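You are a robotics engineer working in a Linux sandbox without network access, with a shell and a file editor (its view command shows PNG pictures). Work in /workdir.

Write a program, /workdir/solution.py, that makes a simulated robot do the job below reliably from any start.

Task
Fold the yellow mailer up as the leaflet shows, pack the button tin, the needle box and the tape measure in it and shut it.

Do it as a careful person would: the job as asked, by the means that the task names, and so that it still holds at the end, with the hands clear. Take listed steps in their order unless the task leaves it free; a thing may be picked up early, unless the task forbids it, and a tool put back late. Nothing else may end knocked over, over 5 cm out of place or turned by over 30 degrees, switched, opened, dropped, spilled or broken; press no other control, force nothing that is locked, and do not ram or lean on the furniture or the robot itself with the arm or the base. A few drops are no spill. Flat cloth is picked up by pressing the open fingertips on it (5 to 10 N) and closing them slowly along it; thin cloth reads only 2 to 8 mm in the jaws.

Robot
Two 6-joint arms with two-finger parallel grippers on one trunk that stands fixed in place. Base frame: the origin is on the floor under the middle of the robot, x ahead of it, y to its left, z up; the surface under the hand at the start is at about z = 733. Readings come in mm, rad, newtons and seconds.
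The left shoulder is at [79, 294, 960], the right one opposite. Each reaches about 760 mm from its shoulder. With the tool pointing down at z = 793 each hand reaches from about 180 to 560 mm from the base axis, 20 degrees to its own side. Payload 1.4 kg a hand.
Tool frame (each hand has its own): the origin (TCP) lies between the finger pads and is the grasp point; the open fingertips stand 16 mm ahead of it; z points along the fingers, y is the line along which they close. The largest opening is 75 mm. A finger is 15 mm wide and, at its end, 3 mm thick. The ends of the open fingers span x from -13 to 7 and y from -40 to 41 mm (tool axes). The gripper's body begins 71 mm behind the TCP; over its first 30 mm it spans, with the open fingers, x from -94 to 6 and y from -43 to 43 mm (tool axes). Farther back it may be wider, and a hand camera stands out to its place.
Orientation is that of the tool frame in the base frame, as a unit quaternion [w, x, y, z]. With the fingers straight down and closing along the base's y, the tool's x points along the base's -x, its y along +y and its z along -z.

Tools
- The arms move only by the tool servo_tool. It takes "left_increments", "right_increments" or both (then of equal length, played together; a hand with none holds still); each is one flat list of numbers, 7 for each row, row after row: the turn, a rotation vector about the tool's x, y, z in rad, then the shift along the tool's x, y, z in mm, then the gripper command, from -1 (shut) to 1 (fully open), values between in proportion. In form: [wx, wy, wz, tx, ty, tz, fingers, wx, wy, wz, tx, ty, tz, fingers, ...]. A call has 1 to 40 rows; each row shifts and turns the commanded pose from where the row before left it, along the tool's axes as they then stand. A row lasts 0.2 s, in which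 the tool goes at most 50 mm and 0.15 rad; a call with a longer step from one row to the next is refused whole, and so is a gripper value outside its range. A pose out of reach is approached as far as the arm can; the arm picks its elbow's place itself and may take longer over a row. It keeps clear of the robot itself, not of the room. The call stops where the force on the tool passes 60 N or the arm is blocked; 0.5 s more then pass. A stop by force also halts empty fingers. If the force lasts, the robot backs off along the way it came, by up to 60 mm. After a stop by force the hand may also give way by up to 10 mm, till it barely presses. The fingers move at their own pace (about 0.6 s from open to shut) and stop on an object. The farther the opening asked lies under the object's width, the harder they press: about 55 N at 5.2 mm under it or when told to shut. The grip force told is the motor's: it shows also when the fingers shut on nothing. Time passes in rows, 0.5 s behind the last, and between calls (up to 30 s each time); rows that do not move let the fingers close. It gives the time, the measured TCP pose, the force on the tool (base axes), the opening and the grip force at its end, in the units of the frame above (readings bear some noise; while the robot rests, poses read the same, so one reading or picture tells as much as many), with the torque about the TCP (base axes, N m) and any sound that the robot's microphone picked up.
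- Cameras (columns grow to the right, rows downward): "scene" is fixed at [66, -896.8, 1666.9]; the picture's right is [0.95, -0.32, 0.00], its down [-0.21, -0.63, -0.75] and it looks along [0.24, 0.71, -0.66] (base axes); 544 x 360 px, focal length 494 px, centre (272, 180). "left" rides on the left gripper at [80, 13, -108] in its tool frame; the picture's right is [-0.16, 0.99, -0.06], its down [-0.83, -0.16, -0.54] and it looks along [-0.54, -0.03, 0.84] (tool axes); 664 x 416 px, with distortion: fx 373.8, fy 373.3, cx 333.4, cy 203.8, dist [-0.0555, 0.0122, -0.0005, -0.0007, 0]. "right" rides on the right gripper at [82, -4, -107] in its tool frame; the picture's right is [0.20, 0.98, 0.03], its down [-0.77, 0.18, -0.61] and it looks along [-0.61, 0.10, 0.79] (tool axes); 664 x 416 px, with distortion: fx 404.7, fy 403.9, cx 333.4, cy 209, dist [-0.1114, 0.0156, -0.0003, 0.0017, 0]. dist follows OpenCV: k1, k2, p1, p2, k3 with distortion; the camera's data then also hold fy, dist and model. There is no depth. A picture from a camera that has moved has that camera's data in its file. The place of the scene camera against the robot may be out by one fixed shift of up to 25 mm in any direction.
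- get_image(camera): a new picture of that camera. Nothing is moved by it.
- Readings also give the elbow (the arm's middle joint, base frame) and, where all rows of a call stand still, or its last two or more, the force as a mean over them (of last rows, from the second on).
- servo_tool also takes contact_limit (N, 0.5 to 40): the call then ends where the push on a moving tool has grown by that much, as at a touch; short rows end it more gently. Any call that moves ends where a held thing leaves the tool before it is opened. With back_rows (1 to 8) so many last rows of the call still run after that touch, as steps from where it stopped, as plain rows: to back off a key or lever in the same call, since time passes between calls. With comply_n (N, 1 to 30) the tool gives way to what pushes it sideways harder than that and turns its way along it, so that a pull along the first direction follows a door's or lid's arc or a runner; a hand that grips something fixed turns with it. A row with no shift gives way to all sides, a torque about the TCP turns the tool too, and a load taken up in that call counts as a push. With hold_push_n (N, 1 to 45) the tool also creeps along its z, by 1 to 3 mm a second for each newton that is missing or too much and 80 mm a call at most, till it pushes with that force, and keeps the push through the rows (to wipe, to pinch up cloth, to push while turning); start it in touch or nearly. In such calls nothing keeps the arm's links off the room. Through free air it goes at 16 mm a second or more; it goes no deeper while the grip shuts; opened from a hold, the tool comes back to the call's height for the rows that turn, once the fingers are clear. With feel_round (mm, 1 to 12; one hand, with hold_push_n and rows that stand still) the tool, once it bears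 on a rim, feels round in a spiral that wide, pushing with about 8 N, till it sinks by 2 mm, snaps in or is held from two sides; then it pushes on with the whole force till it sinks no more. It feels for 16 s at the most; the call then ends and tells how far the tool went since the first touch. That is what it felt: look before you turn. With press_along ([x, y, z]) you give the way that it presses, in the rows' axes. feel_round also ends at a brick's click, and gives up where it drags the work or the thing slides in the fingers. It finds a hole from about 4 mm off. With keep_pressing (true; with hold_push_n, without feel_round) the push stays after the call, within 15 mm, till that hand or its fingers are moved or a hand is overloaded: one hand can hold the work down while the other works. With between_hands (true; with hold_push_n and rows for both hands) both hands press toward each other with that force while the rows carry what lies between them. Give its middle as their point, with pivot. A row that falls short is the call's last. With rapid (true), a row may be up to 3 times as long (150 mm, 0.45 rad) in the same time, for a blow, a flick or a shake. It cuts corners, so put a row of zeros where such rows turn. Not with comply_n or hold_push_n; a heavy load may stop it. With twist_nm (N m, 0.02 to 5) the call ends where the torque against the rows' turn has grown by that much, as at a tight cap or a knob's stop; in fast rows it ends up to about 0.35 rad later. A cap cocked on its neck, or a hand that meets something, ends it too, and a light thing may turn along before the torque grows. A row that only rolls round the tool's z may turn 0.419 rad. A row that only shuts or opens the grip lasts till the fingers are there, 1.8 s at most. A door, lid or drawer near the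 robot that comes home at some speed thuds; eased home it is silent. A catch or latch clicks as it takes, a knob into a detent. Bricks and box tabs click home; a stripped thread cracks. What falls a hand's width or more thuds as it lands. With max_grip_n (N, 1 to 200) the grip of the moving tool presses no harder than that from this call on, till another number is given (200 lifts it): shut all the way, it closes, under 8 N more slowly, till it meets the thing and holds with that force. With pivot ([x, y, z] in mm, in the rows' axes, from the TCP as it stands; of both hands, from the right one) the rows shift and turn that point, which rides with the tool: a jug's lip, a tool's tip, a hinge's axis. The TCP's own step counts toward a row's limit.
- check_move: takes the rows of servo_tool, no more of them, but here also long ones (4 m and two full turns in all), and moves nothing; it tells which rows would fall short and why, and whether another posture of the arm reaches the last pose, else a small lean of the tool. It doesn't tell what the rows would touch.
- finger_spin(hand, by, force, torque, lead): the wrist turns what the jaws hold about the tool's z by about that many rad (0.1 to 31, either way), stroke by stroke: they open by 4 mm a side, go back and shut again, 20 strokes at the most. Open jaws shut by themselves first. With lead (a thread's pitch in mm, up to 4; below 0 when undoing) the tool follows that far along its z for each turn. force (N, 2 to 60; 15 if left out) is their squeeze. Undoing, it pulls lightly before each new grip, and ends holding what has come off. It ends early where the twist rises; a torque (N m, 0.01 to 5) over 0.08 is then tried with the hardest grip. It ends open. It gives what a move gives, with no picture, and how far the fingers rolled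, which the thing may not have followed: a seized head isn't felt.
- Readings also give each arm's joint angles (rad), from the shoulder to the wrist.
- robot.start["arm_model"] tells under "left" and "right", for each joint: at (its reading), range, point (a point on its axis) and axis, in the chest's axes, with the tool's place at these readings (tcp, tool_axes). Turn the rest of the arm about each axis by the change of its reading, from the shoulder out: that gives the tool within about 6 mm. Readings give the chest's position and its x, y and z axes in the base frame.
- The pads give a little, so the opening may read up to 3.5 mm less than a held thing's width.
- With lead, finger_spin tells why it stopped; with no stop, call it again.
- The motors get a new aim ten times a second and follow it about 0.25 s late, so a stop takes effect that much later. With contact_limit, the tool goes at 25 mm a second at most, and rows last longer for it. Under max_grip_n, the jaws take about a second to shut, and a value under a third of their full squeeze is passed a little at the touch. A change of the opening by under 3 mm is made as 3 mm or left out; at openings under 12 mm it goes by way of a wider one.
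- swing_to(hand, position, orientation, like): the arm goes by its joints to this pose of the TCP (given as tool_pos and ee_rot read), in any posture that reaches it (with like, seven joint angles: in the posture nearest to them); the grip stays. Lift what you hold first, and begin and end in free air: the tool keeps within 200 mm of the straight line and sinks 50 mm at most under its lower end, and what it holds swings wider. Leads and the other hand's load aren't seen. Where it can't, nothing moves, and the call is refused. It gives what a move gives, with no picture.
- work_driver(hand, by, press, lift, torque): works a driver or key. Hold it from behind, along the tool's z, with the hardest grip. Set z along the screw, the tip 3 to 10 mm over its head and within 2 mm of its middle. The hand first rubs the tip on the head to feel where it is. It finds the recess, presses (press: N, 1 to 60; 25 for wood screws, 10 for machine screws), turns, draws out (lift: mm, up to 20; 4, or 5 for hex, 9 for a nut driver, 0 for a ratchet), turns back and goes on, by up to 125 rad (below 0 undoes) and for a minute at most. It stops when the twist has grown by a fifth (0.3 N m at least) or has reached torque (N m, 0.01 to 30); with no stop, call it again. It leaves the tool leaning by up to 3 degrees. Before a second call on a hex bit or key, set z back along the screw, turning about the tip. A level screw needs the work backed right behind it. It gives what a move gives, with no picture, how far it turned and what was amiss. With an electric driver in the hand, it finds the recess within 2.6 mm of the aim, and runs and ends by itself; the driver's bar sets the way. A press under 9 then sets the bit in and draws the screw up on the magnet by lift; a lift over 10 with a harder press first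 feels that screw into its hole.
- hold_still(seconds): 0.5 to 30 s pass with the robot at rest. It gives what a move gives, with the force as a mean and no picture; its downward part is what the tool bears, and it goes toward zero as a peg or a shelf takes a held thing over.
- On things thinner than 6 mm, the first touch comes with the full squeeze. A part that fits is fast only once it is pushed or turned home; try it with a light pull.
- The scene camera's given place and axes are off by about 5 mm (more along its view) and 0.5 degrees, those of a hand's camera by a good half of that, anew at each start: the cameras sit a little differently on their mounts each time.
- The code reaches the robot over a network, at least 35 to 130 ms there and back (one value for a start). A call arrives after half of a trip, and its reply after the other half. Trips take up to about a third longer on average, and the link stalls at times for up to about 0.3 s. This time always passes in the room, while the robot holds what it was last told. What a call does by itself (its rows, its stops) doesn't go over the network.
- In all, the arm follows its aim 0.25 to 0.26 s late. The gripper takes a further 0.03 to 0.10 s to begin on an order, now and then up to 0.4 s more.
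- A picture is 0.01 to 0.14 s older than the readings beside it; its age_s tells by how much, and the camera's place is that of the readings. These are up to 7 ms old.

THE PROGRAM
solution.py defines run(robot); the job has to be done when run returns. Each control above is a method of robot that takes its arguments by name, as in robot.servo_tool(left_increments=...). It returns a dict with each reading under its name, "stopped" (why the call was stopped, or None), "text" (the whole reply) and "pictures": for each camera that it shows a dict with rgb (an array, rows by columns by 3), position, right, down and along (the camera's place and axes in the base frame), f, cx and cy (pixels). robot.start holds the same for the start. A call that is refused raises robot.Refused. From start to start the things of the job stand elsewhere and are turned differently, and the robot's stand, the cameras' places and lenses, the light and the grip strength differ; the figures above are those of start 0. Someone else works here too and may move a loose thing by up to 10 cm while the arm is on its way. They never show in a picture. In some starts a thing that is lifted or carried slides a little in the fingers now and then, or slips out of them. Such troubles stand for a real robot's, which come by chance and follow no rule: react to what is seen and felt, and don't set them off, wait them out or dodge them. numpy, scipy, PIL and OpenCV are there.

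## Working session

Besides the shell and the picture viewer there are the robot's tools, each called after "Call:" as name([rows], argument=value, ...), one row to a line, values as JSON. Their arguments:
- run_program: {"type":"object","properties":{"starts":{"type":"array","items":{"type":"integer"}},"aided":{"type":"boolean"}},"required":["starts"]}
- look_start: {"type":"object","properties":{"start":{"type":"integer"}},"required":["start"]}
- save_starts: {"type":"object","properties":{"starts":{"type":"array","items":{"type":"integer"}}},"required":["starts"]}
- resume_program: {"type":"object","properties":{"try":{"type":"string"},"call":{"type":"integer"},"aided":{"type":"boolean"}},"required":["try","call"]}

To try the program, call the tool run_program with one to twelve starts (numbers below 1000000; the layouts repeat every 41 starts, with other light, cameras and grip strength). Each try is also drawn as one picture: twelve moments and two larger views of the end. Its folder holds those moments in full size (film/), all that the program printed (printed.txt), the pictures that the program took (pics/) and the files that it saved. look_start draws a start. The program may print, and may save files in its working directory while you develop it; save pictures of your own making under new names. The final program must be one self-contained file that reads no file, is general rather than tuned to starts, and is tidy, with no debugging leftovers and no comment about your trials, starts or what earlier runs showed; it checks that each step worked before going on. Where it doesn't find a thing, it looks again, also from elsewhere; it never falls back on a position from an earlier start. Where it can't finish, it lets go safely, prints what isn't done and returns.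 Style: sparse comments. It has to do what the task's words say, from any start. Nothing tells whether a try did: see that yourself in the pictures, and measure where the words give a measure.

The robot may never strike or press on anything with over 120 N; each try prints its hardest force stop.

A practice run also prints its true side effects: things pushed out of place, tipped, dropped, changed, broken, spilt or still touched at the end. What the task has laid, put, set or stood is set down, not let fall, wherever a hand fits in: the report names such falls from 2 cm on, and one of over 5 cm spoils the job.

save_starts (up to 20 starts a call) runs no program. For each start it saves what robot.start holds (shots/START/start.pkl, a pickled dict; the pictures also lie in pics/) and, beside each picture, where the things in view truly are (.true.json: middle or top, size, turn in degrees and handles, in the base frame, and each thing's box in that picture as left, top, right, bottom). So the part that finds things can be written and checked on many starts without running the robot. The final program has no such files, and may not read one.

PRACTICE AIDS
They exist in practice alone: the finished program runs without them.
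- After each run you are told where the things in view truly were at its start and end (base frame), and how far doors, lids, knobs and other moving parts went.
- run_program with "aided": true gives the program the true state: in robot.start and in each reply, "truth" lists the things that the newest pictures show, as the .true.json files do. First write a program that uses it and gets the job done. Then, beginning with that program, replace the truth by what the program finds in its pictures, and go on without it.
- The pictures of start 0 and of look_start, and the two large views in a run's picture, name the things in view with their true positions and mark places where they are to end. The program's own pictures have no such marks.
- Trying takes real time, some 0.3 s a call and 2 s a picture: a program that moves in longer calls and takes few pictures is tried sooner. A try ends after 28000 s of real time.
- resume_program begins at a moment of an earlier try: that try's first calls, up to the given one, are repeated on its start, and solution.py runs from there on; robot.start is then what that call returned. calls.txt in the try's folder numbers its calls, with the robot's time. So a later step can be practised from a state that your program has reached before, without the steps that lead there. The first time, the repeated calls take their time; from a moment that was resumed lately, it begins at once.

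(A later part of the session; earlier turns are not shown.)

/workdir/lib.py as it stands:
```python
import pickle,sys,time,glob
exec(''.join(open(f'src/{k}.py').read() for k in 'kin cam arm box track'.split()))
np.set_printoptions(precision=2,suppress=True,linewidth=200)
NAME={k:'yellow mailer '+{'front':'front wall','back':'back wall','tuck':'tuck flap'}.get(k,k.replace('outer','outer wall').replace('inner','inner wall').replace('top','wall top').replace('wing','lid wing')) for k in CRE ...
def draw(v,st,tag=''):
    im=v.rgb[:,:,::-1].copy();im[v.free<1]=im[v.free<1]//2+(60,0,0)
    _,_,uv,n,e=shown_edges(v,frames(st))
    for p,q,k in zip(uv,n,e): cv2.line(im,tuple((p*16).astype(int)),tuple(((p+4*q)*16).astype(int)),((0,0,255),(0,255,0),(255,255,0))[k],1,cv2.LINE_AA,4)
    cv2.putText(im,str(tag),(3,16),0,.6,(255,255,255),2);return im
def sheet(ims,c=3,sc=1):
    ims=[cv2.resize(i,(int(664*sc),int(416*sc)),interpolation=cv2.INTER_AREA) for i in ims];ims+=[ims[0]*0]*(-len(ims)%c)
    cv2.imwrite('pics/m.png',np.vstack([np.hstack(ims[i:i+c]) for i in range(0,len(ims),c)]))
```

```bash
cd /workdir && wc -l src/*.py && cat b.sh && cat src/lid.py
```

```text
    58 src/arm.py
   151 src/bench.py
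    44 src/box.py
    58 src/cam.py
    56 src/dev.py
   132 src/dev2.py
    37 src/e1.py
    29 src/e10.py
    15 src/e11.py
    58 src/e12.py
   218 src/e13.py
   218 src/e13_full.py
    13 src/e14.py
    24 src/e2.py
    13 src/e3.py
    13 src/e4.py
    27 src/e5.py
    17 src/e6.py
    17 src/e7.py
    16 src/e8.py
    50 src/e9.py
    45 src/job.py
     7 src/job0.py
    87 src/kin.py
   157 src/lid.py
   171 src/lid_old.py
    49 src/pack.py
   212 src/rig.py
    30 src/rig0.py
   282 src/setup.py
   136 src/sides.py
   126 src/sight.py
   120 src/table.py
   166 src/track.py
   179 src/walls.py
  3031 total
# b.sh [STOP [TRACE [CAMS]]] dev build; b.sh final
P="kin cam arm box rig track sight table bench setup walls sides pack lid job"
for k in $P; do [ -f src/$k.py ] && cat src/$k.py; done > solution.py
[ "$1" = final ] || { cat src/dev2.py; echo "LIMIT=${LIMIT:-0};STOP=${1:-99};TRACE='$2'.split();CAMS='${3:-scene}'.split()"; } >> solution.py
python3 -m py_compile solution.py


FLAPS = {'lid': (-2, 96), 'tuck': (30, 130)}


def spot(panel, p, lid=0, tuck=0, wing=0):
    R, t = fold({'back': 90, 'lid': lid, 'tuck': tuck, 'right wing': wing})[panel]
    return R @ p + t, R


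class Lid(Pack):
    """Folds the lid's wings and tuck in, and shuts it. The tuck's spring against the front wall keeps it shut."""

    def tuck_grip(self, s, tilt, lid, tuck, push=(0, 0, 0), gap=0, out=0):
        p, _ = spot('tuck', vec(58 + 0.77 * out, 248 + 0.64 * out, 0), lid, tuck)
        return self.pose(s, p, rx(lid + tuck) @ stance(0, 180, tilt), gap, push=rx(lid) @ push)

    def take_tuck(self, s, tilt, force):
        flaps = max(0, self.box['lid']), max(0, self.box['tuck'])
        self.go({s: [self.tuck_grip(s, 53, *flaps, gap=40, out=65), self.tuck_grip(s, tilt, *flaps, gap=40)]})
        if not 0.8 < self.grip(s) < 7:
            raise Trouble('the tuck is not in the fingers')
        self.box['lid'] = 0
        self.go({s: [self.tuck_grip(s, tilt, 0, flaps[1], -push * UP) for push in (0, force)]}, 50)

    def fold_wing(self, s):
        def pinch(a, gap=0, out=0):
            p, _ = spot('right wing', vec(113 + out, 192 + 0.8 * out, 0), wing=a)
            return self.pose(s, p, (-a, 180 - a, 52), gap)

        def astride(x, gap, force=0, z=122):
            return self.pose(s, (x, 65, z), (0, 180, 55), gap, (0, 1, 0), (-force, 0, 0))

        def braced(force):
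            return self.aim(-s).moved(push=self.way(s, force, 0, -7))

        wing, squeeze = HAND[s] + ' wing', 27
        self.posts = BESIDE_LID
        self.centre_tray({wing: (0, 120), 'lid': (-2, 40)})
        self.take_tuck(-s, 53, 7)
        for _ in range(4):
            start = self.box[wing]
            if start < 50:
                self.go({s: [pinch(start, 40, 55), pinch(start, 40)]})
                if 0.8 < self.grip(s) < 7:
                    self.go({s: [pinch(a) for a in np.linspace(start, 115, 8)]})
                    self.rig.wait(3)
                    self.go({s: [pinch(a) for a in (100, 85, 70)]})
                    start = 65
                self.let_go(s)
            if start >= 50:
                self.go({s: [astride(150, 40, z=166), astride(118, 39)]})
                self.go({s: [astride(104, 38, 1), astride(92, 37, 3), astride(55, 35, 3), astride(45, squeeze, 1)],
                         -s: [braced(force) for force in (1, 3, 3, 1)]}, 40)
                self.rig.wait(5)
                self.go({s: [astride(48, 48), astride(55, 70), astride(120, 70), astride(150, 70, z=166)],
                         -s: braced(0)}, 70)
            self.park(s)
            self.look([s], {wing: (0, 120)})
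            if self.box[wing] > 81:
                return self.let_go(-s)
            if self.box[wing] > 68:
                squeeze = max(14, squeeze - (88 - self.box[wing]))
        raise Trouble('the %s does not stay in' % wing)

    def crease_tuck(self, s):
        """The hand cannot turn far enough by itself, so the mailer rocks back a little for the rest."""
        def twist(a, force):
            lean = rx(-max(0, 0.55 * (a - 58)))
            self.go({s: self.swung(self.tuck_grip(s, 32, 0, a), (0, 60, 0), lean, lean @ (0, force, -4)),
                     -s: self.swung(self.on_front(-s), (0, 60, 0), lean, lean @ (0, -force, 0))}, 50)

        for _ in range(4):
            self.centre_tray({'lid': (-2, 40), 'tuck': (0, 90)})
            if self.box['tuck'] > 48:
                return
            self.take_tuck(s, 32, 2)
            self.clamp_front(-s, 0)
            for a in np.linspace(self.box['tuck'] + 15, 98, 7):
                twist(a, 1.4 + a / 150)
            self.rig.wait(8)
            twist(80, 1.3)
            twist(57, 0)
            self.let_go(s)
            self.let_go(-s)
            self.box['tuck'] = 55
        raise Trouble('the tuck does not stay folded')

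    def flaps(self):
        return vec(self.box['lid'], self.box['tuck'])

    def on_ridge(self, s, lid, tuck):
        """One fingertip on the tuck and the other on the lid, astride the crease between them."""
        p = spot('tuck', vec(0, 261, -1.5), lid, tuck)[0]
        _, y, z = spot('lid', vec(0, 193, -1.5), lid)[0] - p
        lean = rx(np.clip(np.degrees(np.arctan2(z, y)), 0, 30))
        return self.pose(s, p + 2 * UP, lean @ stance(0, 180, 35), min(np.hypot(y, z), 46), (0, -1, 0))

    def on_lid(self, s, lid, lean=0, gap=66, force=0):
        p = spot('lid', vec(0, 193, -1.5), lid)[0]
        return self.pose(s, p + 2 * UP, rx(lean) @ stance(0, 180, 35), gap, (0, 1, 0), (0, 0, -force))

    def behind(self, s, x=0, off=0):
        return self.pose(s, (x, 66.5 + off, 42 + x / 5), (-80, 188, 62))

    def tuck_in(self, s):
        """This hand bends the tuck in and lowers the lid, while the other backs the mailer."""
        def steer(*stages):
            steps = [step for a, b in zip(passed[-1:] + list(stages), stages)
                     for step in np.linspace(a, b, 2 + int(abs((b - a) / (3, 5)).max()))[1:]]
            self.rig.follow({HAND[s]: [self.on_ridge(s, *step) for step in steps], HAND[-s]: [self.behind(-s)]})
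            self.box.update(lid=steps[-1][0], tuck=steps[-1][1])
            passed.extend(stages)

        passed = [self.flaps()]
        lid, near, entry = max(0, self.box['lid']), self.on_ridge(s, *passed[0]), self.behind(-s, 125, 14)
        self.go({-s: [*self.rig.detour(HAND[-s], entry), self.behind(-s, 0, 12), self.behind(-s, 0, 1)]})
        self.go({s: [*self.rig.detour(HAND[s], near.moved(self.way(s, 120, 0, 22))), near.moved(22 * UP)]})
        self.go({s: near.moved(5 * UP)}, 60)
        self.rig.settle(*HANDS)
        steer(vec(lid + 15, 78), vec(np.clip(lid + 28, 40, 52), 88), vec(53, 116))
        self.look(HAND, {'lid': (35, 80), 'tuck': (55, 140)})
        inside = self.box['tuck'] > 95
        if inside:
            steer(vec(72, 113))
            self.go({s: [self.on_lid(s, 74, 16, 48, 3), self.on_lid(s, 77, 5, force=3)], -s: self.behind(-s)}, 20)
        else:
            self.go({s: [self.on_ridge(s, *stage).moved(6 * UP) for stage in passed[::-1]] + [near.moved(25 * UP)],
                     -s: self.behind(-s)}, 50)
        return inside

    def press_lid(self, s):
        self.go({s: [self.on_lid(s, 88, force=4), self.on_lid(s, 90, force=14)]}, 40, rest=3)
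        self.rig.wait(6)
        self.go({s: [self.on_lid(s, 88), self.on_lid(s, 88).moved(50 * UP)]}, 60)
        self.box.update(lid=90, tuck=90)

    def lid_is_down(self):
        """Looks along the top of the mailer from both sides."""
        self.go({s: self.rig.detour(HAND[s], self.pose(s, (125, -25, 85), (0, 180, 50), 75)) for s in HAND})
        self.look(HAND, FLAPS)
        self.park(*HAND)
        return self.box['lid'] > 87

    def shut(self, s):
        for _ in range(5):
            self.centre_tray(FLAPS)
            if self.box['lid'] > 80 and self.lid_is_down():
                return
            if self.box['lid'] > 66:
                self.go({s: [self.on_lid(s, 66).moved(self.way(s, x, 0, 25)) for x in (120, 0)]})
                self.press_lid(s)
                continue
            if self.tuck_in(s):
                self.press_lid(s)
            self.go({s: self.aim(s).moved(self.way(s, 120, 0, 0)), -s: [self.behind(-s, 0, 12), self.behind(-s, 125, 14)]})
        raise Trouble('the lid does not stay shut')
```

```bash
cd /workdir && cat src/pack.py && cat src/job.py
```

```text
# Where each thing is set down in the tray, and how far it is then slid toward the middle.
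LAYOUT = {'button tin': (50, 19, 0), 'needle box': (-8, 2, 0), 'tape measure': (-57, 19, 10)}


class Pack(Sides):
    end = 1

    def stowing(self, thing):
        """How to take a thing so that the hand fits into the tray with it."""
        x, y, slide = LAYOUT[thing.name]
        for s, tilt, pose in self.grasps(thing, (20, 30, 10) if thing.round else (30, 38, 20), (0, 12, -12)):
            if thing.name == next(iter(LAYOUT)):
                self.end = s
            # The hand leans away from the upright lid, which would catch the wrist.
            axes, z = (rx(18) @ stance(0, 180, 20), 17) if thing.round else (stance(-90, 90, max(tilt, 30)), 9)
            k = s * self.end
            way = [self.pose(s, p, axes) for p in ((230, -15, 48), (165, -15, 48), (140, -12, 90), (k * x, y - 18, 90),
                                                   (k * x, y - 7, 45), (k * x, y, z), (k * (x + slide), y, z))]
            if self.rig.reaches(HAND[s], *way):
                return s, pose, way

    def in_tray(self, name, views):
        where = (abs((GRID - origin(self.box)) @ rz(self.box['yaw']))[..., :2] < (80, 48)).all(2)
        for other in list(LAYOUT)[:list(LAYOUT).index(name)]:
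            where &= self.things[other].distance(GRID) > 8
        score, seen = find_things(views, self.box['z'] + 3, where)[name]
        if score > 0.35:
            self.things[name] = seen
        return score > 0.35

    def pack(self, name):
        for _ in range(5):
            views = self.centre_tray().views
            if np.linalg.norm(self.things[name].p - origin(self.box)) < 200:
                self.go({1: self.pose(1, (45, -18, 100), (0, 180, 5), 75)})
                if self.in_tray(name, views + self.views(1)):
                    return
                self.park(1)
            choice = self.pick(name, self.stowing)
            if not choice:
                self.put_aside(name, swept(self.box, self.box))
                continue
            s, _, way = choice
            if self.deliver(s, name, way[:-2], way[-2:]):
                self.grip(s, self.at(s).gap + 7)
                self.go({s: [pose.moved(gap=self.aim(s).gap) for pose in way[4:2:-1]]}, 70)
        raise Trouble('the %s is not in the mailer' % name)


class Job(Lid):
    def steps(self):
        return [('finding everything', self.survey), ('squaring the blank up', self.square_up),
                ('measuring the blank', self.study),
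                *((HAND[s] + ' back ear', self.crease_back_ear, s) for s in HAND), ('back wall', self.raise_back, -1),
                ('creasing the front wall', self.start_front, -1), ('front wall', self.raise_front, 1),
                *((HAND[s] + ' front ear', self.sweep_front_ear, s) for s in HAND),
                *((HAND[s] + ' side wall', self.fold_side, s) for s in HAND),
                *(('packing the ' + name, self.pack, name) for name in LAYOUT),
                *((HAND[s] + ' lid wing', self.fold_wing, s) for s in HAND),
                ('tuck flap', self.crease_tuck, 1), ('shutting the lid', self.shut, 1)]

    def release(self):
        """Takes the load off both hands, then opens and withdraws each as far as it will go."""
        def relax(s):
            self.go({s: self.at(s).moved(gap=self.aim(s).gap)}, rest=1)

        def back_off(s):
            self.let_go(s, self.at(s).gap + 16 if self.aim(s).gap == 0 and self.at(s).gap > 0.8 else 0)

        for action in (relax, back_off, self.park, self.park):
            for s in HAND:
                with suppress(Exception):
                    action(s)

    def perform(self, step, *args):
        for _ in range(3):
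            try:
                step(*args)
                return True
            except Exception as why:
                print('trouble:', why)
                self.release()
        return False


def run(robot):
    job = Job(robot)
    steps = job.steps()
    for i, (_, *step) in enumerate(steps):
        if not job.perform(*step):
            return print('not done:', ', '.join(name for name, *_ in steps[i:]))
    print('the mailer is folded, packed and shut')
```

```bash
cd /workdir && cat src/table.py src/bench.py
```

```text
THINGS = {'needle box': (40, 17, 20), 'button tin': (26, 26, 23.5), 'tape measure': (25, 25, 19.5)}
Tones = namedtuple('Tones', 'bare red white green')


class Thing:
    def __init__(self, name, p, yaw=0.0):
        self.name, self.p, self.yaw, self.scale = name, p, yaw, 1.0
        self.half, self.height = vec(*THINGS[name][:2], 0), THINGS[name][2]
        self.round = self.half[0] == self.half[1]

    def outline(self, margin=0.0):
        corners = [rz(a)[0] for a in range(0, 360, 20)] if self.round else [(1, 1, 0), (-1, 1, 0), (-1, -1, 0), (1, -1, 0)]
        return (np.array(corners) * (self.scale * self.half + margin)) @ rz(self.yaw).T + self.p

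    def distance(self, points):
        flat = abs((points - self.p) @ rz(self.yaw))[..., :2]
        return np.linalg.norm(flat, axis=-1) - self.half[0] if self.round else (flat - self.half[:2]).max(-1)


def tones(view, z):
    """Sorts the pixels by how their colour differs from the table's."""
    uv, seen = view.project(GRID[80:155:2, ::2] + z * UP)
    col, row = uv[seen].astype(int).T
    level = np.log(cv2.GaussianBlur(view.smooth, (0, 0), 1) + 12)
    table = level[row, col][(view.free[row, col] > 0) & (view.card[row, col] == 0)]
    r, g, b = cv2.split(level - np.median(table if len(table) > 30 else level[view.votes.repeat(2, 0).repeat(2, 1) < 0], 0))
    warm, light = r - g, (r + g + b) / 3
    white = (light > 0.3) & (g - b < 0.42) & (warm < 0.5) & (r - b > 0.15)
    red = (warm > 0.5 + 0.4 * np.maximum(g - b, 0)) & (level[..., 0] - level[..., 1] > 0.4)
    bare = (r - b < 0.17) & (abs(g - b) < 0.17) & (abs(light + 0.15) < 0.65)
    return Tones(bare, red, white, (g - b > 0.22) & (warm < 0.08))


def blur(layer, kernel):
    return cv2.filter2D(layer, -1, (kernel / kernel.sum()).astype('f4'), borderType=cv2.BORDER_CONSTANT)


def stamp(thing, margin):
    corners = np.round(((thing.outline(margin) - thing.p)[:, 1::-1] / 4 + 16) * 16).astype('i4')
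    return cv2.fillPoly(np.zeros((33, 33)), [corners], 1, shift=4)


def plan_view(views, layers, z):
    """Lays layers of several pictures out on the grid; near pictures count most."""
    weights = [from_above(v, v.free, z) * (300 / np.linalg.norm(GRID + z * UP - v.p, axis=2)) ** 6 for v in views]
    return [sum(from_above(v, layer, z) * w for v, layer, w in zip(views, same, weights)) / (sum(weights) + 1e-4)
            for same in zip(*layers)]


def find_things(views, z, where=True):
    """For each thing, how well the likeliest of the given cells fits it, and the thing there."""
    bare, red, white, green, card, seen = plan_view(views, [(*tones(v, z), v.card, v.free) for v in views], z + 20)
    on_table = blur(bare + card - 0.55 * seen, np.ones((33, 33))) > 0
    near = where & on_table & (np.hypot(GRID[..., 0] - 60, abs(GRID[..., 1]) - 300) < 740)
    found = {}
    for name in THINGS:
        for yaw in range(0, 180, 12 if name == 'needle box' else 180):
            thing = Thing(name, np.zeros(3), yaw)
            body, ring = stamp(thing, -3), stamp(thing, 16) - stamp(thing, 7)
            if name == 'button tin':
                score = np.minimum(blur(red + white, body), 2 * blur(red, body)) - 1.5 * blur(red, ring)
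            elif name == 'tape measure':
                score = (np.minimum(blur(red + white - 2 * green, body), 1.4 * blur(white, body)) - 1.5 * blur(white, ring)
                         + np.minimum(blur(red, stamp(thing, -15)) - 0.25, 0))
            else:
                score = (1.2 * blur(white + green - 2 * red, body) - blur(white + green / 2, ring)
                         + 5 * (np.minimum(blur(green, stamp(thing, 3)), 0.08) + np.minimum(blur(white, body), 0.1) - 0.18))
            cell = np.unravel_index(np.where(near, score, -9).argmax(), score.shape)
            if name not in found or score[cell] > found[name][0]:
                found[name] = score[cell], Thing(name, GRID[cell] + z * UP, yaw)
    return found


def fit_thing(views, masks, thing):
    """Lays the thing's outline on what the masks mark; gives it, and the share of it that is marked."""
    def shaped(d):
        other = copy.copy(thing)
        other.p, other.yaw = thing.p + (*d[:2], 0), thing.yaw + 2 * d[2]
        other.scale = np.clip(1 + d[3] / 60, 0.88, 1.12)
        return other

    def marks(d):
        foot, out = shaped(d).outline(), []
        for view, mask in zip(views, masks):
            uv, seen = view.project(np.r_[foot, foot + thing.height * UP])
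            if seen.any():
                hull = cv2.convexHull(np.round(uv * 16).astype('i4'))
                inside = cv2.fillPoly(np.zeros(mask.shape, 'u1'), [hull], 1, shift=4) > 0
                out.append(mask[inside & (view.free > 0)])
        return np.concatenate(out + [[0]])

    best = climb(lambda d: (marks(d) - 0.6).sum(), np.zeros(4), (5, 2, 0.7))
    return shaped(best), marks(best).mean()


class Table:
    """The front edge of the table, and how far each place lies from what stands on it besides the job's things."""

    def __init__(self, views, blank, things):
        layers = [(tones(v, blank['z']).bare, v.card, v.free) for v in views]
        bare, card, seen = plan_view(views, layers, blank['z'])
        own = cv2.dilate(footprint(blank), np.ones((7, 7)))
        for thing in things:
            own |= np.linalg.norm((GRID - thing.p)[..., :2], axis=2) < thing.half[0] + 25
        votes = np.where(own, 0.02, 2 * bare - seen - 0.05)[:110, 75:275]
        x, y = GRID[:110, 75:275, 0], GRID[:110, 75:275, 1]
        self.front, self.skew = max(((a, b) for a in range(120, 400, 4) for b in np.arange(-0.3, 0.3, 0.015)),
                                    key=lambda line: votes[x > line[0] + line[1] * y].sum())
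        taken = (bare < 0.4 * seen) & (own == 0) & (self.depth(GRID) > 60)
        taken = cv2.morphologyEx(taken.astype('u1'), cv2.MORPH_OPEN, np.ones((5, 5)))
        self.distance = 4 * cv2.distanceTransform(1 - taken, cv2.DIST_L2, 5)

    def depth(self, p):
        return p[..., 0] - self.front - self.skew * p[..., 1]

    def room(self, points):
        cells = np.clip(np.round((points - GRID[0, 0])[..., :2] / 4).astype(int), 0, np.array(GRID.shape[:2]) - 1)
        return self.distance[cells[..., 0], cells[..., 1]].min()


HAND = {1: 'right', -1: 'left'}
WORK = 405
OVERVIEW = [((140, -90, 170), (-90, 0, 0), 75), ((260, -40, 300), (-160, 40, 20), 0), ((410, -60, 290), (-180, 130, 20), 0),
            ((420, -190, 290), (-50, 20, 20), 0), ((350, -110, 300), (10, 60, 30), 0), ((230, -20, 300), (0, 100, 10), 75)]
OVER_TRAY = [((170, -88, 150), (-90, 180, 15), 75)]
BESIDE_LID = [((190, -58, 195), (-30, 150, 29), 75), ((190, -58, 122), (-30, 150, 42), 75)]
STUDY = [((120, -50, 120), (0, 100, 38), 75), ((110, -40, 190), (-20, 130, 35), 0), ((120, 40, 200), (-10, 180, 35), 75),
         ((80, 40, 120), (0, 175, 25), 0), ((140, 20, 110), (-45, 0, 0), 75), ((200, 0, 110), (-60, 160, 30), 0),
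         ((70, 60, 100), (-90, 180, 35), 75), ((150, 60, 100), (-90, 180, 10), 0), ((115, -40, 110), (-90, 90, 27), 75),
         ((130, 20, 170), (-110, 75, 30), 0), ((110, -60, 120), (-135, 0, 0), 75), ((130, -20, 130), (-90, 90, 15), 0)]


def wrap(deg):
    return (deg + 180) % 360 - 180


def cs(deg):
    return np.cos(np.radians(deg)), np.sin(np.radians(deg))


def homeward(s, p):
    """The bearing from a place to this side's shoulder."""
    return np.degrees(np.arctan2(-300 * s - p[1], 60 - p[0]))


class Bench:
    """The mailer and the hands about it. A side is 1 for the right hand and -1 for the left. Poses are given for
    the right hand, in the mailer's frame (x to its right, y toward its lid), and mirrored for the left."""

    def __init__(self, robot):
        self.rig = Rig(robot)
        self.sight = Sight(self.rig)
        self.box = dict(x=WORK, y=0, z=730, yaw=-90, **dict.fromkeys(CREASES, 0.0))
        self.table, self.things, self.posts = None, {}, OVER_TRAY

    def way(self, s, *v):
        return rz(self.box['yaw']) @ (vec(s, 1, 1) * v)

    def pose(self, s, p, axes, gap=0, pad=(0, 0, 0), push=(0, 0, 0)):
        """With pad, p is the place of the fingertip that lies on that side."""
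        R = stance(*axes) if isinstance(axes, tuple) else axes
        R = rz(self.box['yaw']) @ (vec(s, 1, 1)[:, None] * R * vec(1, s, 1))
        shift = R[:, 1] * np.sign(R[:, 1] @ self.way(s, *pad)) * gap / 2
        return Pose(origin(self.box) + self.way(s, *p) - shift, R, gap, self.way(s, *push))

    def fixed(self, s, p, axes, gap):
        """A pose about the middle of the work place, wherever the mailer lies."""
        pose, R = self.pose(s, p, axes, gap), rz(-90 - self.box['yaw'])
        return Pose(vec(WORK, 0, self.box['z']) + R @ (pose.p - origin(self.box)), R @ pose.R, gap)

    def swung(self, pose, pivot, R, push=(0, 0, 0)):
        M = rz(self.box['yaw'])
        pivot, R = origin(self.box) + M @ pivot, M @ R @ M.T
        return Pose(pivot + R @ (pose.p - pivot), R @ pose.R, pose.gap, M @ push)

    def aim(self, s):
        return self.rig.aim[HAND[s]]

    def at(self, s):
        return self.rig.at(HAND[s])

    def go(self, ways, speed=120.0, rest=0, **options):
        self.rig.go({HAND[s]: way for s, way in ways.items()}, speed, rest, **options)

    def grip(self, s, gap=0, force=200):
        self.rig.play({HAND[s]: [self.aim(s).moved(gap=gap)] * (8 if force < 50 else 4)}, max_grip_n=force)
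        return self.at(s).gap

    def lift(self, s, z=100):
        aim = self.aim(s)
        if aim.push.any() or aim.p[2] < self.box['z'] + z - 1:
            tops = [aim.moved(rz(homeward(s, aim.p)) @ vec(back, 0, max(0, self.box['z'] + z - aim.p[2])))
                    for back in range(0, 70, 10)]
            self.go({s: [aim.moved(), next((top for top in tops if self.rig.reaches(HAND[s], top)), tops[0])]})

    def let_go(self, s, gap=30):
        self.go({s: self.at(s).moved(gap=self.aim(s).gap)}, rest=2)
        free = self.aim(s).moved(gap=max(gap, self.aim(s).gap))
        self.go({s: [free, free, free.moved(-50 * free.R[:, 2])]}, max_grip_n=200)

    def park(self, *sides, post=0):
        for s in sides:
            self.lift(s)
        shift = np.clip(origin(self.box) - (WORK, 0, 0), (-70, -30, 0), (50, 30, 0))
        self.go({s: self.rig.detour(HAND[s], self.fixed(s, *self.posts[post]).moved(shift)) for s in sides}, 180)
        for s in sides:
            if HAND[s] in self.rig.adrift:
                self.rig.resync(HAND[s])

    def withdraw(self, s):
        self.lift(s)
        self.go({s: self.rig.detour(HAND[s], self.fixed(s, (370, -90, 150), (-90, 0, 0), 75))}, 180)

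    def views(self, *sides):
        self.rig.wait(0.5)
        return [self.sight.view(HAND[s]) for s in sides]

    def tour(self, stops):
        views = []
        for s in HAND:
            self.lift(s)
        for stop in stops:
            self.go({s: self.rig.detour(HAND[s], self.fixed(s, *stop)) for s in HAND}, 200)
            views += self.views(*HAND)
        return views

    def match(self, views, state, ranges, slack):
        loose = {k: 1.0 if state[k] == 0 else 3.0 for k in CREASES}
        place = dict(x=slack, y=slack, yaw=slack / 2)
        state = search(views, state, ranges)
        rough = refine(views, state, {**place, **dict.fromkeys(ranges, 6.0)}, radii=(14, 10, 7, 5)).state
        return refine(views, search(views, rough, ranges), {**place, **loose, **dict.fromkeys(ranges, 6.0)},
                      radii=(7, 5, 3, 2.5))

    def look(self, sides, ranges={}, earlier=[]):
        """Updates the mailer's place, and the named creases within their ranges, from these hands' cameras."""
        views = earlier + self.views(*sides)
        fit = self.match(views, self.box, ranges, 4.0)
        for state in (self.box, fit.state) if fit.share < 0.72 else ():
            def moved(d):
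                return {**state, **{k: self.box[k] + x for k, x in zip(PLACE, d * (1, 1, 0.6))}}
            shift = climb(lambda d: likeness(views, moved(d), 0), np.zeros(3), (16, 6, 2))
            fit = max(fit, self.match(views, moved(shift), ranges, 6.0), key=lambda f: f.met * f.share)
        if fit.share < 0.45 or fit.met < 25:
            raise Trouble('the mailer is not as expected')
        self.box.update({k: fit.state[k] for k in (*PLACE, *ranges)})
        return fit

    def find_mailer(self, ranges={}):
        def look_round():
            views = []
            for post in range(1, len(self.posts)):
                self.park(*HAND, post=post)
                views += self.views(*HAND)
            self.park(*HAND)
            return self.look(HAND, ranges, views)

        try:
            return look_round()
        except Trouble:
            views = self.tour(OVERVIEW)
            self.box.update(find_blank(views, self.box)[1])
            self.box.update({k: v for k, v in self.match(views, self.box, ranges, 10).state.items() if k in PLACE})
            return look_round()

    def spares_mailer(self, pose):
        x, y, z = ((carry(frames(self.box), OWNER, EDGE) - pose.p) @ pose.R).T
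        hand = (x < 10) & (x > np.maximum(z - 10, -100)) & (abs(y) < pose.gap / 2 + 6 - z / 3) & (abs(z + 100) < 100)
        return not (hand | (abs(np.c_[x - 55, y, z + 137]) < (55, 22, 22)).all(1)).any()
```

```bash
cd /workdir && cat src/setup.py; cat ckl.py pv.py lk.py
```

```text
MIDDLE = vec(0, 62, 0)
# Inside corners of the blank's outline: where a fingertip is set down, and where it is then aimed.
NOTCHES = {'front': ((170, -76, 0), (149, -60, 0)), 'back': ((170, 76, 0), (149, 60, 0)),
           'wing': ((132, 127, 0), (99, 116, 0)), 'tuck': ((104, 240, 0), (84, 222, 0))}
PAIRS = [('back', 'front'), ('front', 'back'), ('tuck', 'front'), ('front', 'tuck'), ('wing', 'front'), ('front', 'wing'),
         ('wing', 'wing')]


def placed_at(box, middle, yaw):
    x, y, _ = middle - rz(yaw) @ MIDDLE
    return {**box, 'x': x, 'y': y, 'yaw': yaw}


def partway(a, b, t):
    ends = [origin(box) + rz(box['yaw']) @ MIDDLE for box in (a, b)]
    return placed_at(a, ends[0] + t * (ends[1] - ends[0]), a['yaw'] + t * wrap(b['yaw'] - a['yaw']))


def swept(a, b):
    return np.concatenate([carry(frames(partway(a, b, t)), OWNER[::2], EDGE[::2]) for t in np.linspace(0, 1, 30)])


def hover(pose):
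    """Where a hand's camera sees well what it would take at this pose."""
    return pose.moved(70 * UP + 65 * unit(pose.R[:, 0] * (1, 1, 0)))


class Setup(Bench):
    """Finds everything, clears the work place and slides the mailer about."""

    def survey(self):
        for _ in range(3):
            views = self.tour(OVERVIEW + STUDY[::2])
            score, blank = find_blank(views[:2 * len(OVERVIEW)], self.box)
            blank = score > 0.5 and self.sight.study(views, blank)
            if blank:
                self.box = blank
                found = find_things([self.sight.placed(view) for view in views], blank['z'])
                self.things = {name: thing for name, (score, thing) in found.items() if score > 0.45}
                self.table = Table(views, blank, self.things.values())
                if len(self.things) == len(THINGS):
                    return
        raise Trouble('not found: ' + (', '.join(set(THINGS) - set(self.things)) if self.table else 'the mailer'))

    def study(self):
        for _ in range(2):
            blank = self.sight.study(self.tour(STUDY[::-1]), self.box)
            if blank:
                self.box = blank
                return
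            self.find_mailer()
        raise Trouble('the pictures of the blank disagree')

    def berth(self, x):
        """The mailer squared up before the robot, as far ahead up to x as there is room for it."""
        for x in np.arange(x, 300, -5.0):
            goal = {**self.box, 'x': x, 'y': 0.0, 'yaw': -90.0}
            edges = carry(frames(goal), OWNER, EDGE)
            if self.table.room(edges[edges[:, 2] < goal['z'] + 80]) > 24:
                break
        return goal

    def route(self, goal):
        """Places by which the mailer gets to a goal without touching anything fixed."""
        for x in np.arange(goal['x'] + 62, 330, -5.0):
            if self.table.room(vec(x, 0, 0)) > 265:
                break
        stops = [self.box, *(placed_at(goal, vec(x, 0, 0), box['yaw']) for box in (self.box, goal)), goal]
        return stops[next((k for k in (3, 2) if self.passable(stops[k])), 1):]

    def passable(self, goal):
        return self.table.room(swept(self.box, goal)) >= min(18, self.table.room(swept(self.box, self.box)) - 4)

    def track(self, s, points, swings=(0, 60, -70)):
        """Poses that slide the shut fingertips along the table through these points, as far as the arm can."""
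        path = []
        for p, step in zip(points, np.diff(points, axis=0, prepend=points[:1])):
            way, home = step / max(np.linalg.norm(step), 1e-3), homeward(s, p)
            poses = (Pose(p + tilt / 10 * UP, stance(home + s * swings[0], home + 180, tilt), 0, 2.2 * (way - UP))
                     for tilt in range(0, 57, 7))
            pose = next((pose for pose in poses if self.rig.reaches(HAND[s], pose, pose.moved(40 * UP))), None)
            # Friction wedges a fingertip against the table where it is pushed ahead of its arm.
            if not pose or self.table.depth(p) < 8 or UP @ self.rig.give(HAND[s], pose) @ (UP - 1.45 * way) < 0:
                return max(path, self.track(s, points, swings[1:]) if swings[1:] else [], key=len)
            path.append(pose)
        return path

    def push(self, paths):
        self.go({s: [*self.rig.detour(HAND[s], path[0].moved(40 * UP)), path[0].moved(9 * UP)]
                 for s, path in paths.items()})
        self.go({s: path[0].moved(push=-3 * UP) for s, path in paths.items()}, 30, rest=1)
        paths = {s: [pose.moved((self.at(s).p - path[0].p) * UP, push=pose.push) for pose in path]
                 for s, path in paths.items()}
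        self.go(paths, 60, rest=1)
        self.go({s: path[-1].moved(push=0.3 * path[-1].push) for s, path in paths.items()}, rest=1)
        self.go({s: [self.at(s).moved(gap=0), self.at(s).moved(40 * UP, 0)] for s in paths})

    def steer(self, goal):
        """Takes the flat blank toward a goal between two fingertips in opposite notches, as far as they can."""
        stages, best = [self.box] + [partway(self.box, goal, t) for t in np.linspace(0, 1, 13)], [(), ()]
        for pair in PAIRS:
            for k in (1, -1):
                points = {s: np.array([origin(box) + rz(box['yaw']) @ (vec(k * s, 1, 1) * NOTCHES[notch][i > 0])
                                       for i, box in enumerate(stages)]) for s, notch in zip(HAND, pair)}
                apart = np.cumprod((points[-1] - points[1])[:, 1] > 185).sum()
                if apart > len(best):
                    best = max(best, list(zip(*(self.track(s, points[s][:apart]) for s in HAND))), key=len)
        if len(best) > 3:
            self.push(dict(zip(HAND, zip(*best))))
            self.box = stages[len(best) - 1]
        return len(best) > 3

    def shove(self):
        """Pushes the flat blank toward the work place with one hand, from a notch through its middle."""
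        M, options = rz(self.box['yaw']), []
        wanted = vec(WORK + 30, 0, self.box['z']) - origin(self.box) - M @ MIDDLE
        for entry, notch in [*NOTCHES.values(), ((0, -130, 0), (0, -108, 0))]:
            for m in (vec(1, 1, 1), vec(-1, 1, 1)):
                way = M @ unit(vec(0, 55, 0) - m * notch)
                shift, points = way * min(80, way @ wanted), [origin(self.box) + M @ (m * p) for p in (entry, notch)]
                for s in HAND if way @ unit(wanted) > 0.3 else ():
                    path = self.track(s, points + [points[1] + shift])
                    goal = {**self.box, 'x': self.box['x'] + shift[0], 'y': self.box['y'] + shift[1]}
                    if len(path) == 3 and s * points[0][1] < 150 and self.passable(goal):
                        options.append((shift @ wanted - s * points[0][1], s, path, goal))
        if not options:
            raise Trouble('the mailer is out of reach')
        _, s, path, goal = max(options, key=lambda option: option[0])
        self.withdraw(-s)
        self.push({s: path})
        self.box = goal

    def square_up(self):
        for n in range(12):
            goal = self.berth(WORK - 8)
            stops = self.route(goal)
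            self.clear(np.concatenate([swept(a, b) for a, b in zip([self.box] + stops, stops)]))
            self.find_mailer()
            if np.linalg.norm(origin(goal) - origin(self.box)) < 9 + n and abs(wrap(self.box['yaw'] + 90)) < 3 + n / 2:
                self.box['yaw'] = wrap(self.box['yaw'] + 90) - 90
                return
            if not self.steer(self.route(goal)[0]):
                self.shove()
        raise Trouble('the mailer will not slide into place')

    def in_the_way(self, p, sweep):
        return (abs(p[1]) < 365 - 0.8 * max(0, p[0] - 520)
                or np.linalg.norm(sweep[:, :2] - p[:2], axis=1).min() < 65)

    def clear(self, sweep):
        for _ in range(8):
            names = [name for name, thing in self.things.items() if self.in_the_way(thing.p, sweep)]
            if not names:
                return
            self.put_aside(max(names, key=lambda name: abs(self.things[name].p[1])), sweep)
        raise Trouble('the work place cannot be cleared')

    def grasp_at(self, thing, bearing, tilt, lean=0):
        gap = min(75, 2 * thing.half[1] + 26)
        R = rz(bearing) @ rx(lean) @ stance(0, 180, tilt)
        return Pose(thing.p + (6 + gap / 2 * abs(R[2, 1])) * UP, R, gap)

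    def grasps(self, thing, tilts, leans=(0, 12, -12, 22, -22)):
        """The ways to take a thing, best first: side, tilt and pose."""
        others = np.concatenate([t.outline() for t in self.things.values() if t.name != thing.name]
                                + [[t.p] for t in self.things.values() if t.name != thing.name])
        options = []
        for s in HAND:
            home = homeward(s, thing.p)
            for bearing in home + np.arange(-105, 106, 15) if thing.round else (thing.yaw, thing.yaw + 180):
                for rank, tilt in enumerate(tilts):
                    for lean in leans:
                        pose = self.grasp_at(thing, bearing, tilt, lean)
                        near = abs((others - thing.p) @ rz(bearing))[:, :2] - (24, pose.gap / 2 + 12)
                        cost = (abs(wrap(bearing - home)) / 90 + rank + abs(lean) / 3 + s * thing.p[1] / 30
                                + max(0, 8 - near.max(1).min()))
                        options.append((cost, s, tilt, pose))
        for _, s, tilt, pose in sorted(options, key=lambda option: option[0]):
            if self.rig.reaches(HAND[s], pose, hover(pose)) and all(map(self.spares_mailer, (pose, hover(pose)))):
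                yield s, tilt, pose

    def sighted(self, thing, views, z=None):
        masks = [~tones(view, self.box['z']).bare & (view.card == 0) for view in views]
        if z is None:
            near = (np.linalg.norm((GRID - thing.p)[..., :2], axis=2) < 130) & (self.table.distance > 10)
            score, seen = find_things(views, self.box['z'], near)[thing.name]
            guess = seen if score > 0.45 else thing
        else:
            guess = Thing(thing.name, vec(*thing.p[:2], z), thing.yaw)
        seen, share = fit_thing(views, masks, guess)
        return seen if share > 0.85 else None

    def seek(self, name):
        for stops in (OVERVIEW, OVERVIEW[::-1]):
            score, self.things[name] = find_things(self.tour(stops), self.box['z'], self.table.distance > 10)[name]
            if score > 0.45:
                return self.park(*HAND)
        raise Trouble('the %s is not to be found' % name)

    def pick(self, name, plan):
        """Takes a thing in the way that plan chooses for it as it is last seen; gives that choice."""
        for n in range(7):
            if n == 4:
                self.seek(name)
            thing = self.things[name]
            choice = plan(thing)
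            if not choice:
                return None
            s, pose = choice[:2]
            self.withdraw(-s)
            self.lift(s)
            self.go({s: self.rig.detour(HAND[s], hover(pose))}, 180)
            seen = self.sighted(thing, self.views(s))
            if not seen:
                self.seek(name)
                continue
            self.things[name], twist = seen, 0 if seen.round else wrap(2 * (seen.yaw - thing.yaw)) / 2
            if np.linalg.norm(seen.p - thing.p) > 10 or abs(twist) > 8:
                continue
            pose = Pose(pose.p + seen.p - thing.p, rz(twist) @ pose.R, pose.gap)
            self.go({s: [pose.moved(36 * UP), pose.moved(6 * UP)]}, 70)
            self.go({s: pose.moved(-4 * UP, push=-5 * UP)}, 30, rest=2)
            # The touch tells the table's height here, and with it a close picture places the thing exactly.
            rise = self.at(s).p[2] + 4 - pose.p[2]
            close = rise < 13 and self.sighted(seen, self.views(s), seen.p[2] + rise)
            if close and np.linalg.norm((close.p - seen.p)[:2]) < 18:
                self.go({s: pose.moved(close.p - seen.p)}, 40, rest=1)
                self.rig.settle(HAND[s], within=1.5)
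                if abs(self.grip(s, force=14) / (2 * seen.half[1]) - 0.97) < 0.2:
                    return choice
            self.grip(s, pose.gap)
            self.lift(s)
        raise Trouble('the %s cannot be picked up' % name)

    def deliver(self, s, name, way, landing):
        """Carries a thing low over the table, then along a way, and sets it down; tells whether it stayed held."""
        self.rig.carried = {HAND[s]: self.at(s).gap}
        try:
            self.go({s: self.aim(s).moved(36 * UP)}, 70)
            level = [pose.moved((way[0].p - pose.p) * UP) for pose in self.rig.detour(HAND[s], way[0])]
            self.go({s: level + way[1:]}, 100)
            self.rig.settle(HAND[s], within=1.5)
            self.go({s: [pose.moved(push=-2 * UP) for pose in landing]}, 30, rest=1)
            return True
        except Trouble as why:
            print('%s: %s' % (name, why))
            self.rig.wait(1)
            if self.rig.holds():
                self.go({s: self.aim(s).moved((landing[0].p - self.aim(s).p) * UP)}, 40, rest=1)
                self.grip(s, self.at(s).gap + 10)
            return False
        finally:
            self.rig.carried, self.things[name].p = {}, vec(*self.at(s).p[:2], self.box['z'])

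    def put_aside(self, name, sweep):
        """Sets a thing down beside the work place, turned so that it is easy to take again."""
        spots = [vec(x, y * s, self.box['z']) for x in range(260, 560, 20) for y in range(385, 560, 20) for s in HAND]
        spots = [p for p in spots if self.table.depth(p) > 70 and self.table.room(p) > 90
                 and np.linalg.norm(sweep[:, :2] - p[:2], axis=1).min() > 80
                 and all(np.linalg.norm(t.p - p) > 100 for t in self.things.values() if t.name != name)]

        def plan(thing):
            for s, tilt, pose in self.grasps(thing, (20, 30, 10, 40, 0, -10)):
                for p in sorted(spots, key=lambda p: np.linalg.norm(p - thing.p) + 2 * abs(p[0] - 400))[:60]:
                    down = self.grasp_at(Thing(name, p), homeward(s, p), tilt).moved(gap=0)
                    if self.rig.reaches(HAND[s], down):
                        return s, pose, down, Thing(name, p, homeward(s, p))

        choice = self.pick(name, plan)
        if not choice:
            raise Trouble('the %s is out of reach' % name)
        s, pose, down, self.things[name] = choice
        self.deliver(s, name, [down.moved(36 * UP), down.moved(8 * UP)], [down])
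        self.grip(s, pose.gap)
        self.go({s: [self.aim(s).moved(36 * UP), hover(self.aim(s))]})
        seen = self.sighted(self.things[name], self.views(s))
        if seen:
            self.things[name] = seen
        else:
            self.seek(name)
import pickle,os,sys
src=open('solution.py').read();exec(src.split('import pickle')[0])
def undump(f):
    class U(pickle.Unpickler):
        def persistent_load(s,x): return None if x=='robot' else globals()[x]
    return U(open(f,'rb')).load()
def cks(start): return sorted(('ck2/'+k for k in os.listdir('ck2') if k.split('_')[0]==str(start)),key=os.path.getmtime)
# pv.py RUN cols scale call... : pictures taken at these calls -> pics/m.png
import sys,glob
from mont import mont
run=sorted(glob.glob(f'runs/{sys.argv[1]}*'))[0]
calls=[int(l.split()[0]) for l in open(run+'/calls.txt') if 'get_image' in l];pics=sorted(glob.glob(run+'/pics/*.png'),key=lambda f:int(f.split('/')[-1].split('_')[0]))
of=dict(zip(calls[::-1],pics[::-1]));mont([of[int(n)] for n in sys.argv[4:]],'pics/m.png',int(sys.argv[2]),float(sys.argv[3]))
# lk.py RUN n... : redo looks offline, draw -> pics/m.png
import pickle,sys,glob,os,time
exec(open('solution.py').read().split('import pickle')[0]);exec(open('lib.py').read().split('\n',2)[2])
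SHORT=lambda k:''.join({'left':'L','right':'R','front':'f','back':'b','ear':'E','outer':'o','inner':'i','top':'t','wing':'W'}.get(w,w) for w in k.split())
def load(run,n):
    run=sorted(glob.glob(f'runs/{run}*'))[0];d=pickle.load(open(f'{run}/look{int(n):04d}.pkl','rb'))
    calls=[int(l.split()[0]) for l in open(run+'/calls.txt') if 'get_image' in l];pics=sorted(glob.glob(run+'/pics/*.png'),key=lambda f:int(f.split('/')[-1].split('_')[0]))
    of=dict(zip(calls[::-1],pics[::-1]));views=[]
    for i,v in enumerate(d['views']):
        f=of[v.get('n',int(n)-len(d['views'])+1+i)];assert v['hand'] in f
        w=View(dict(rgb=cv2.imread(f)[:,:,::-1],f=v['f'][0],fy=v['f'][1],cx=v['c'][0]+.5,cy=v['c'][1]+.5,dist=v['dist'],position=v['p'],right=v['R'][:,0],down=v['R'][:,1],along=v['R'][:,2]),np.median(d['tints'][v['hand']],0))
        w.free=np.unpackbits(v['free']).reshape(w.free.shape).astype('f4');w.hide([]);w.hand=v['hand'];views.append(w)
    d['views']=views;T=d['T'];m=T.get('yellow mailer')
    d['true']={**d['after'],**{k:T[NAME[k]]['now'] for k in CREASES if NAME[k] in T}}
    if m: d['true'].update(zip(PLACE,vec(*m['centre'][:2],m['yaw'])+d['off']))
    return d
def redo(d,ranges=None):
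    j=Job.__new__(Job);j.box=dict(d['before']);j.views=lambda *s:d['views']
    return j.look([],d['ranges'] if ranges is None else ranges)
def diff(a,b,lim=2): return ' '.join('%s=%.0f(%.0f)'%(SHORT(k),a[k],b[k]) for k in a if abs(a[k]-b[k])>=lim)
if __name__=='__main__':
    ims=[]
    for n in sys.argv[2:]:
        d=load(sys.argv[1],n)
        try: fit=redo(d);print(n,fit.met,round(fit.share,2),'before',diff(d['before'],d['true']),'| after',diff(fit.state,d['true']));ims+=[draw(v,fit.state,n) for v in fit.views]
        except Trouble as e: print(n,e,diff(d['before'],d['true']));ims+=[draw(v,d['true'],n) for v in d['views']]
    sheet(ims,2,1 if len(ims)<=4 else .75)
```

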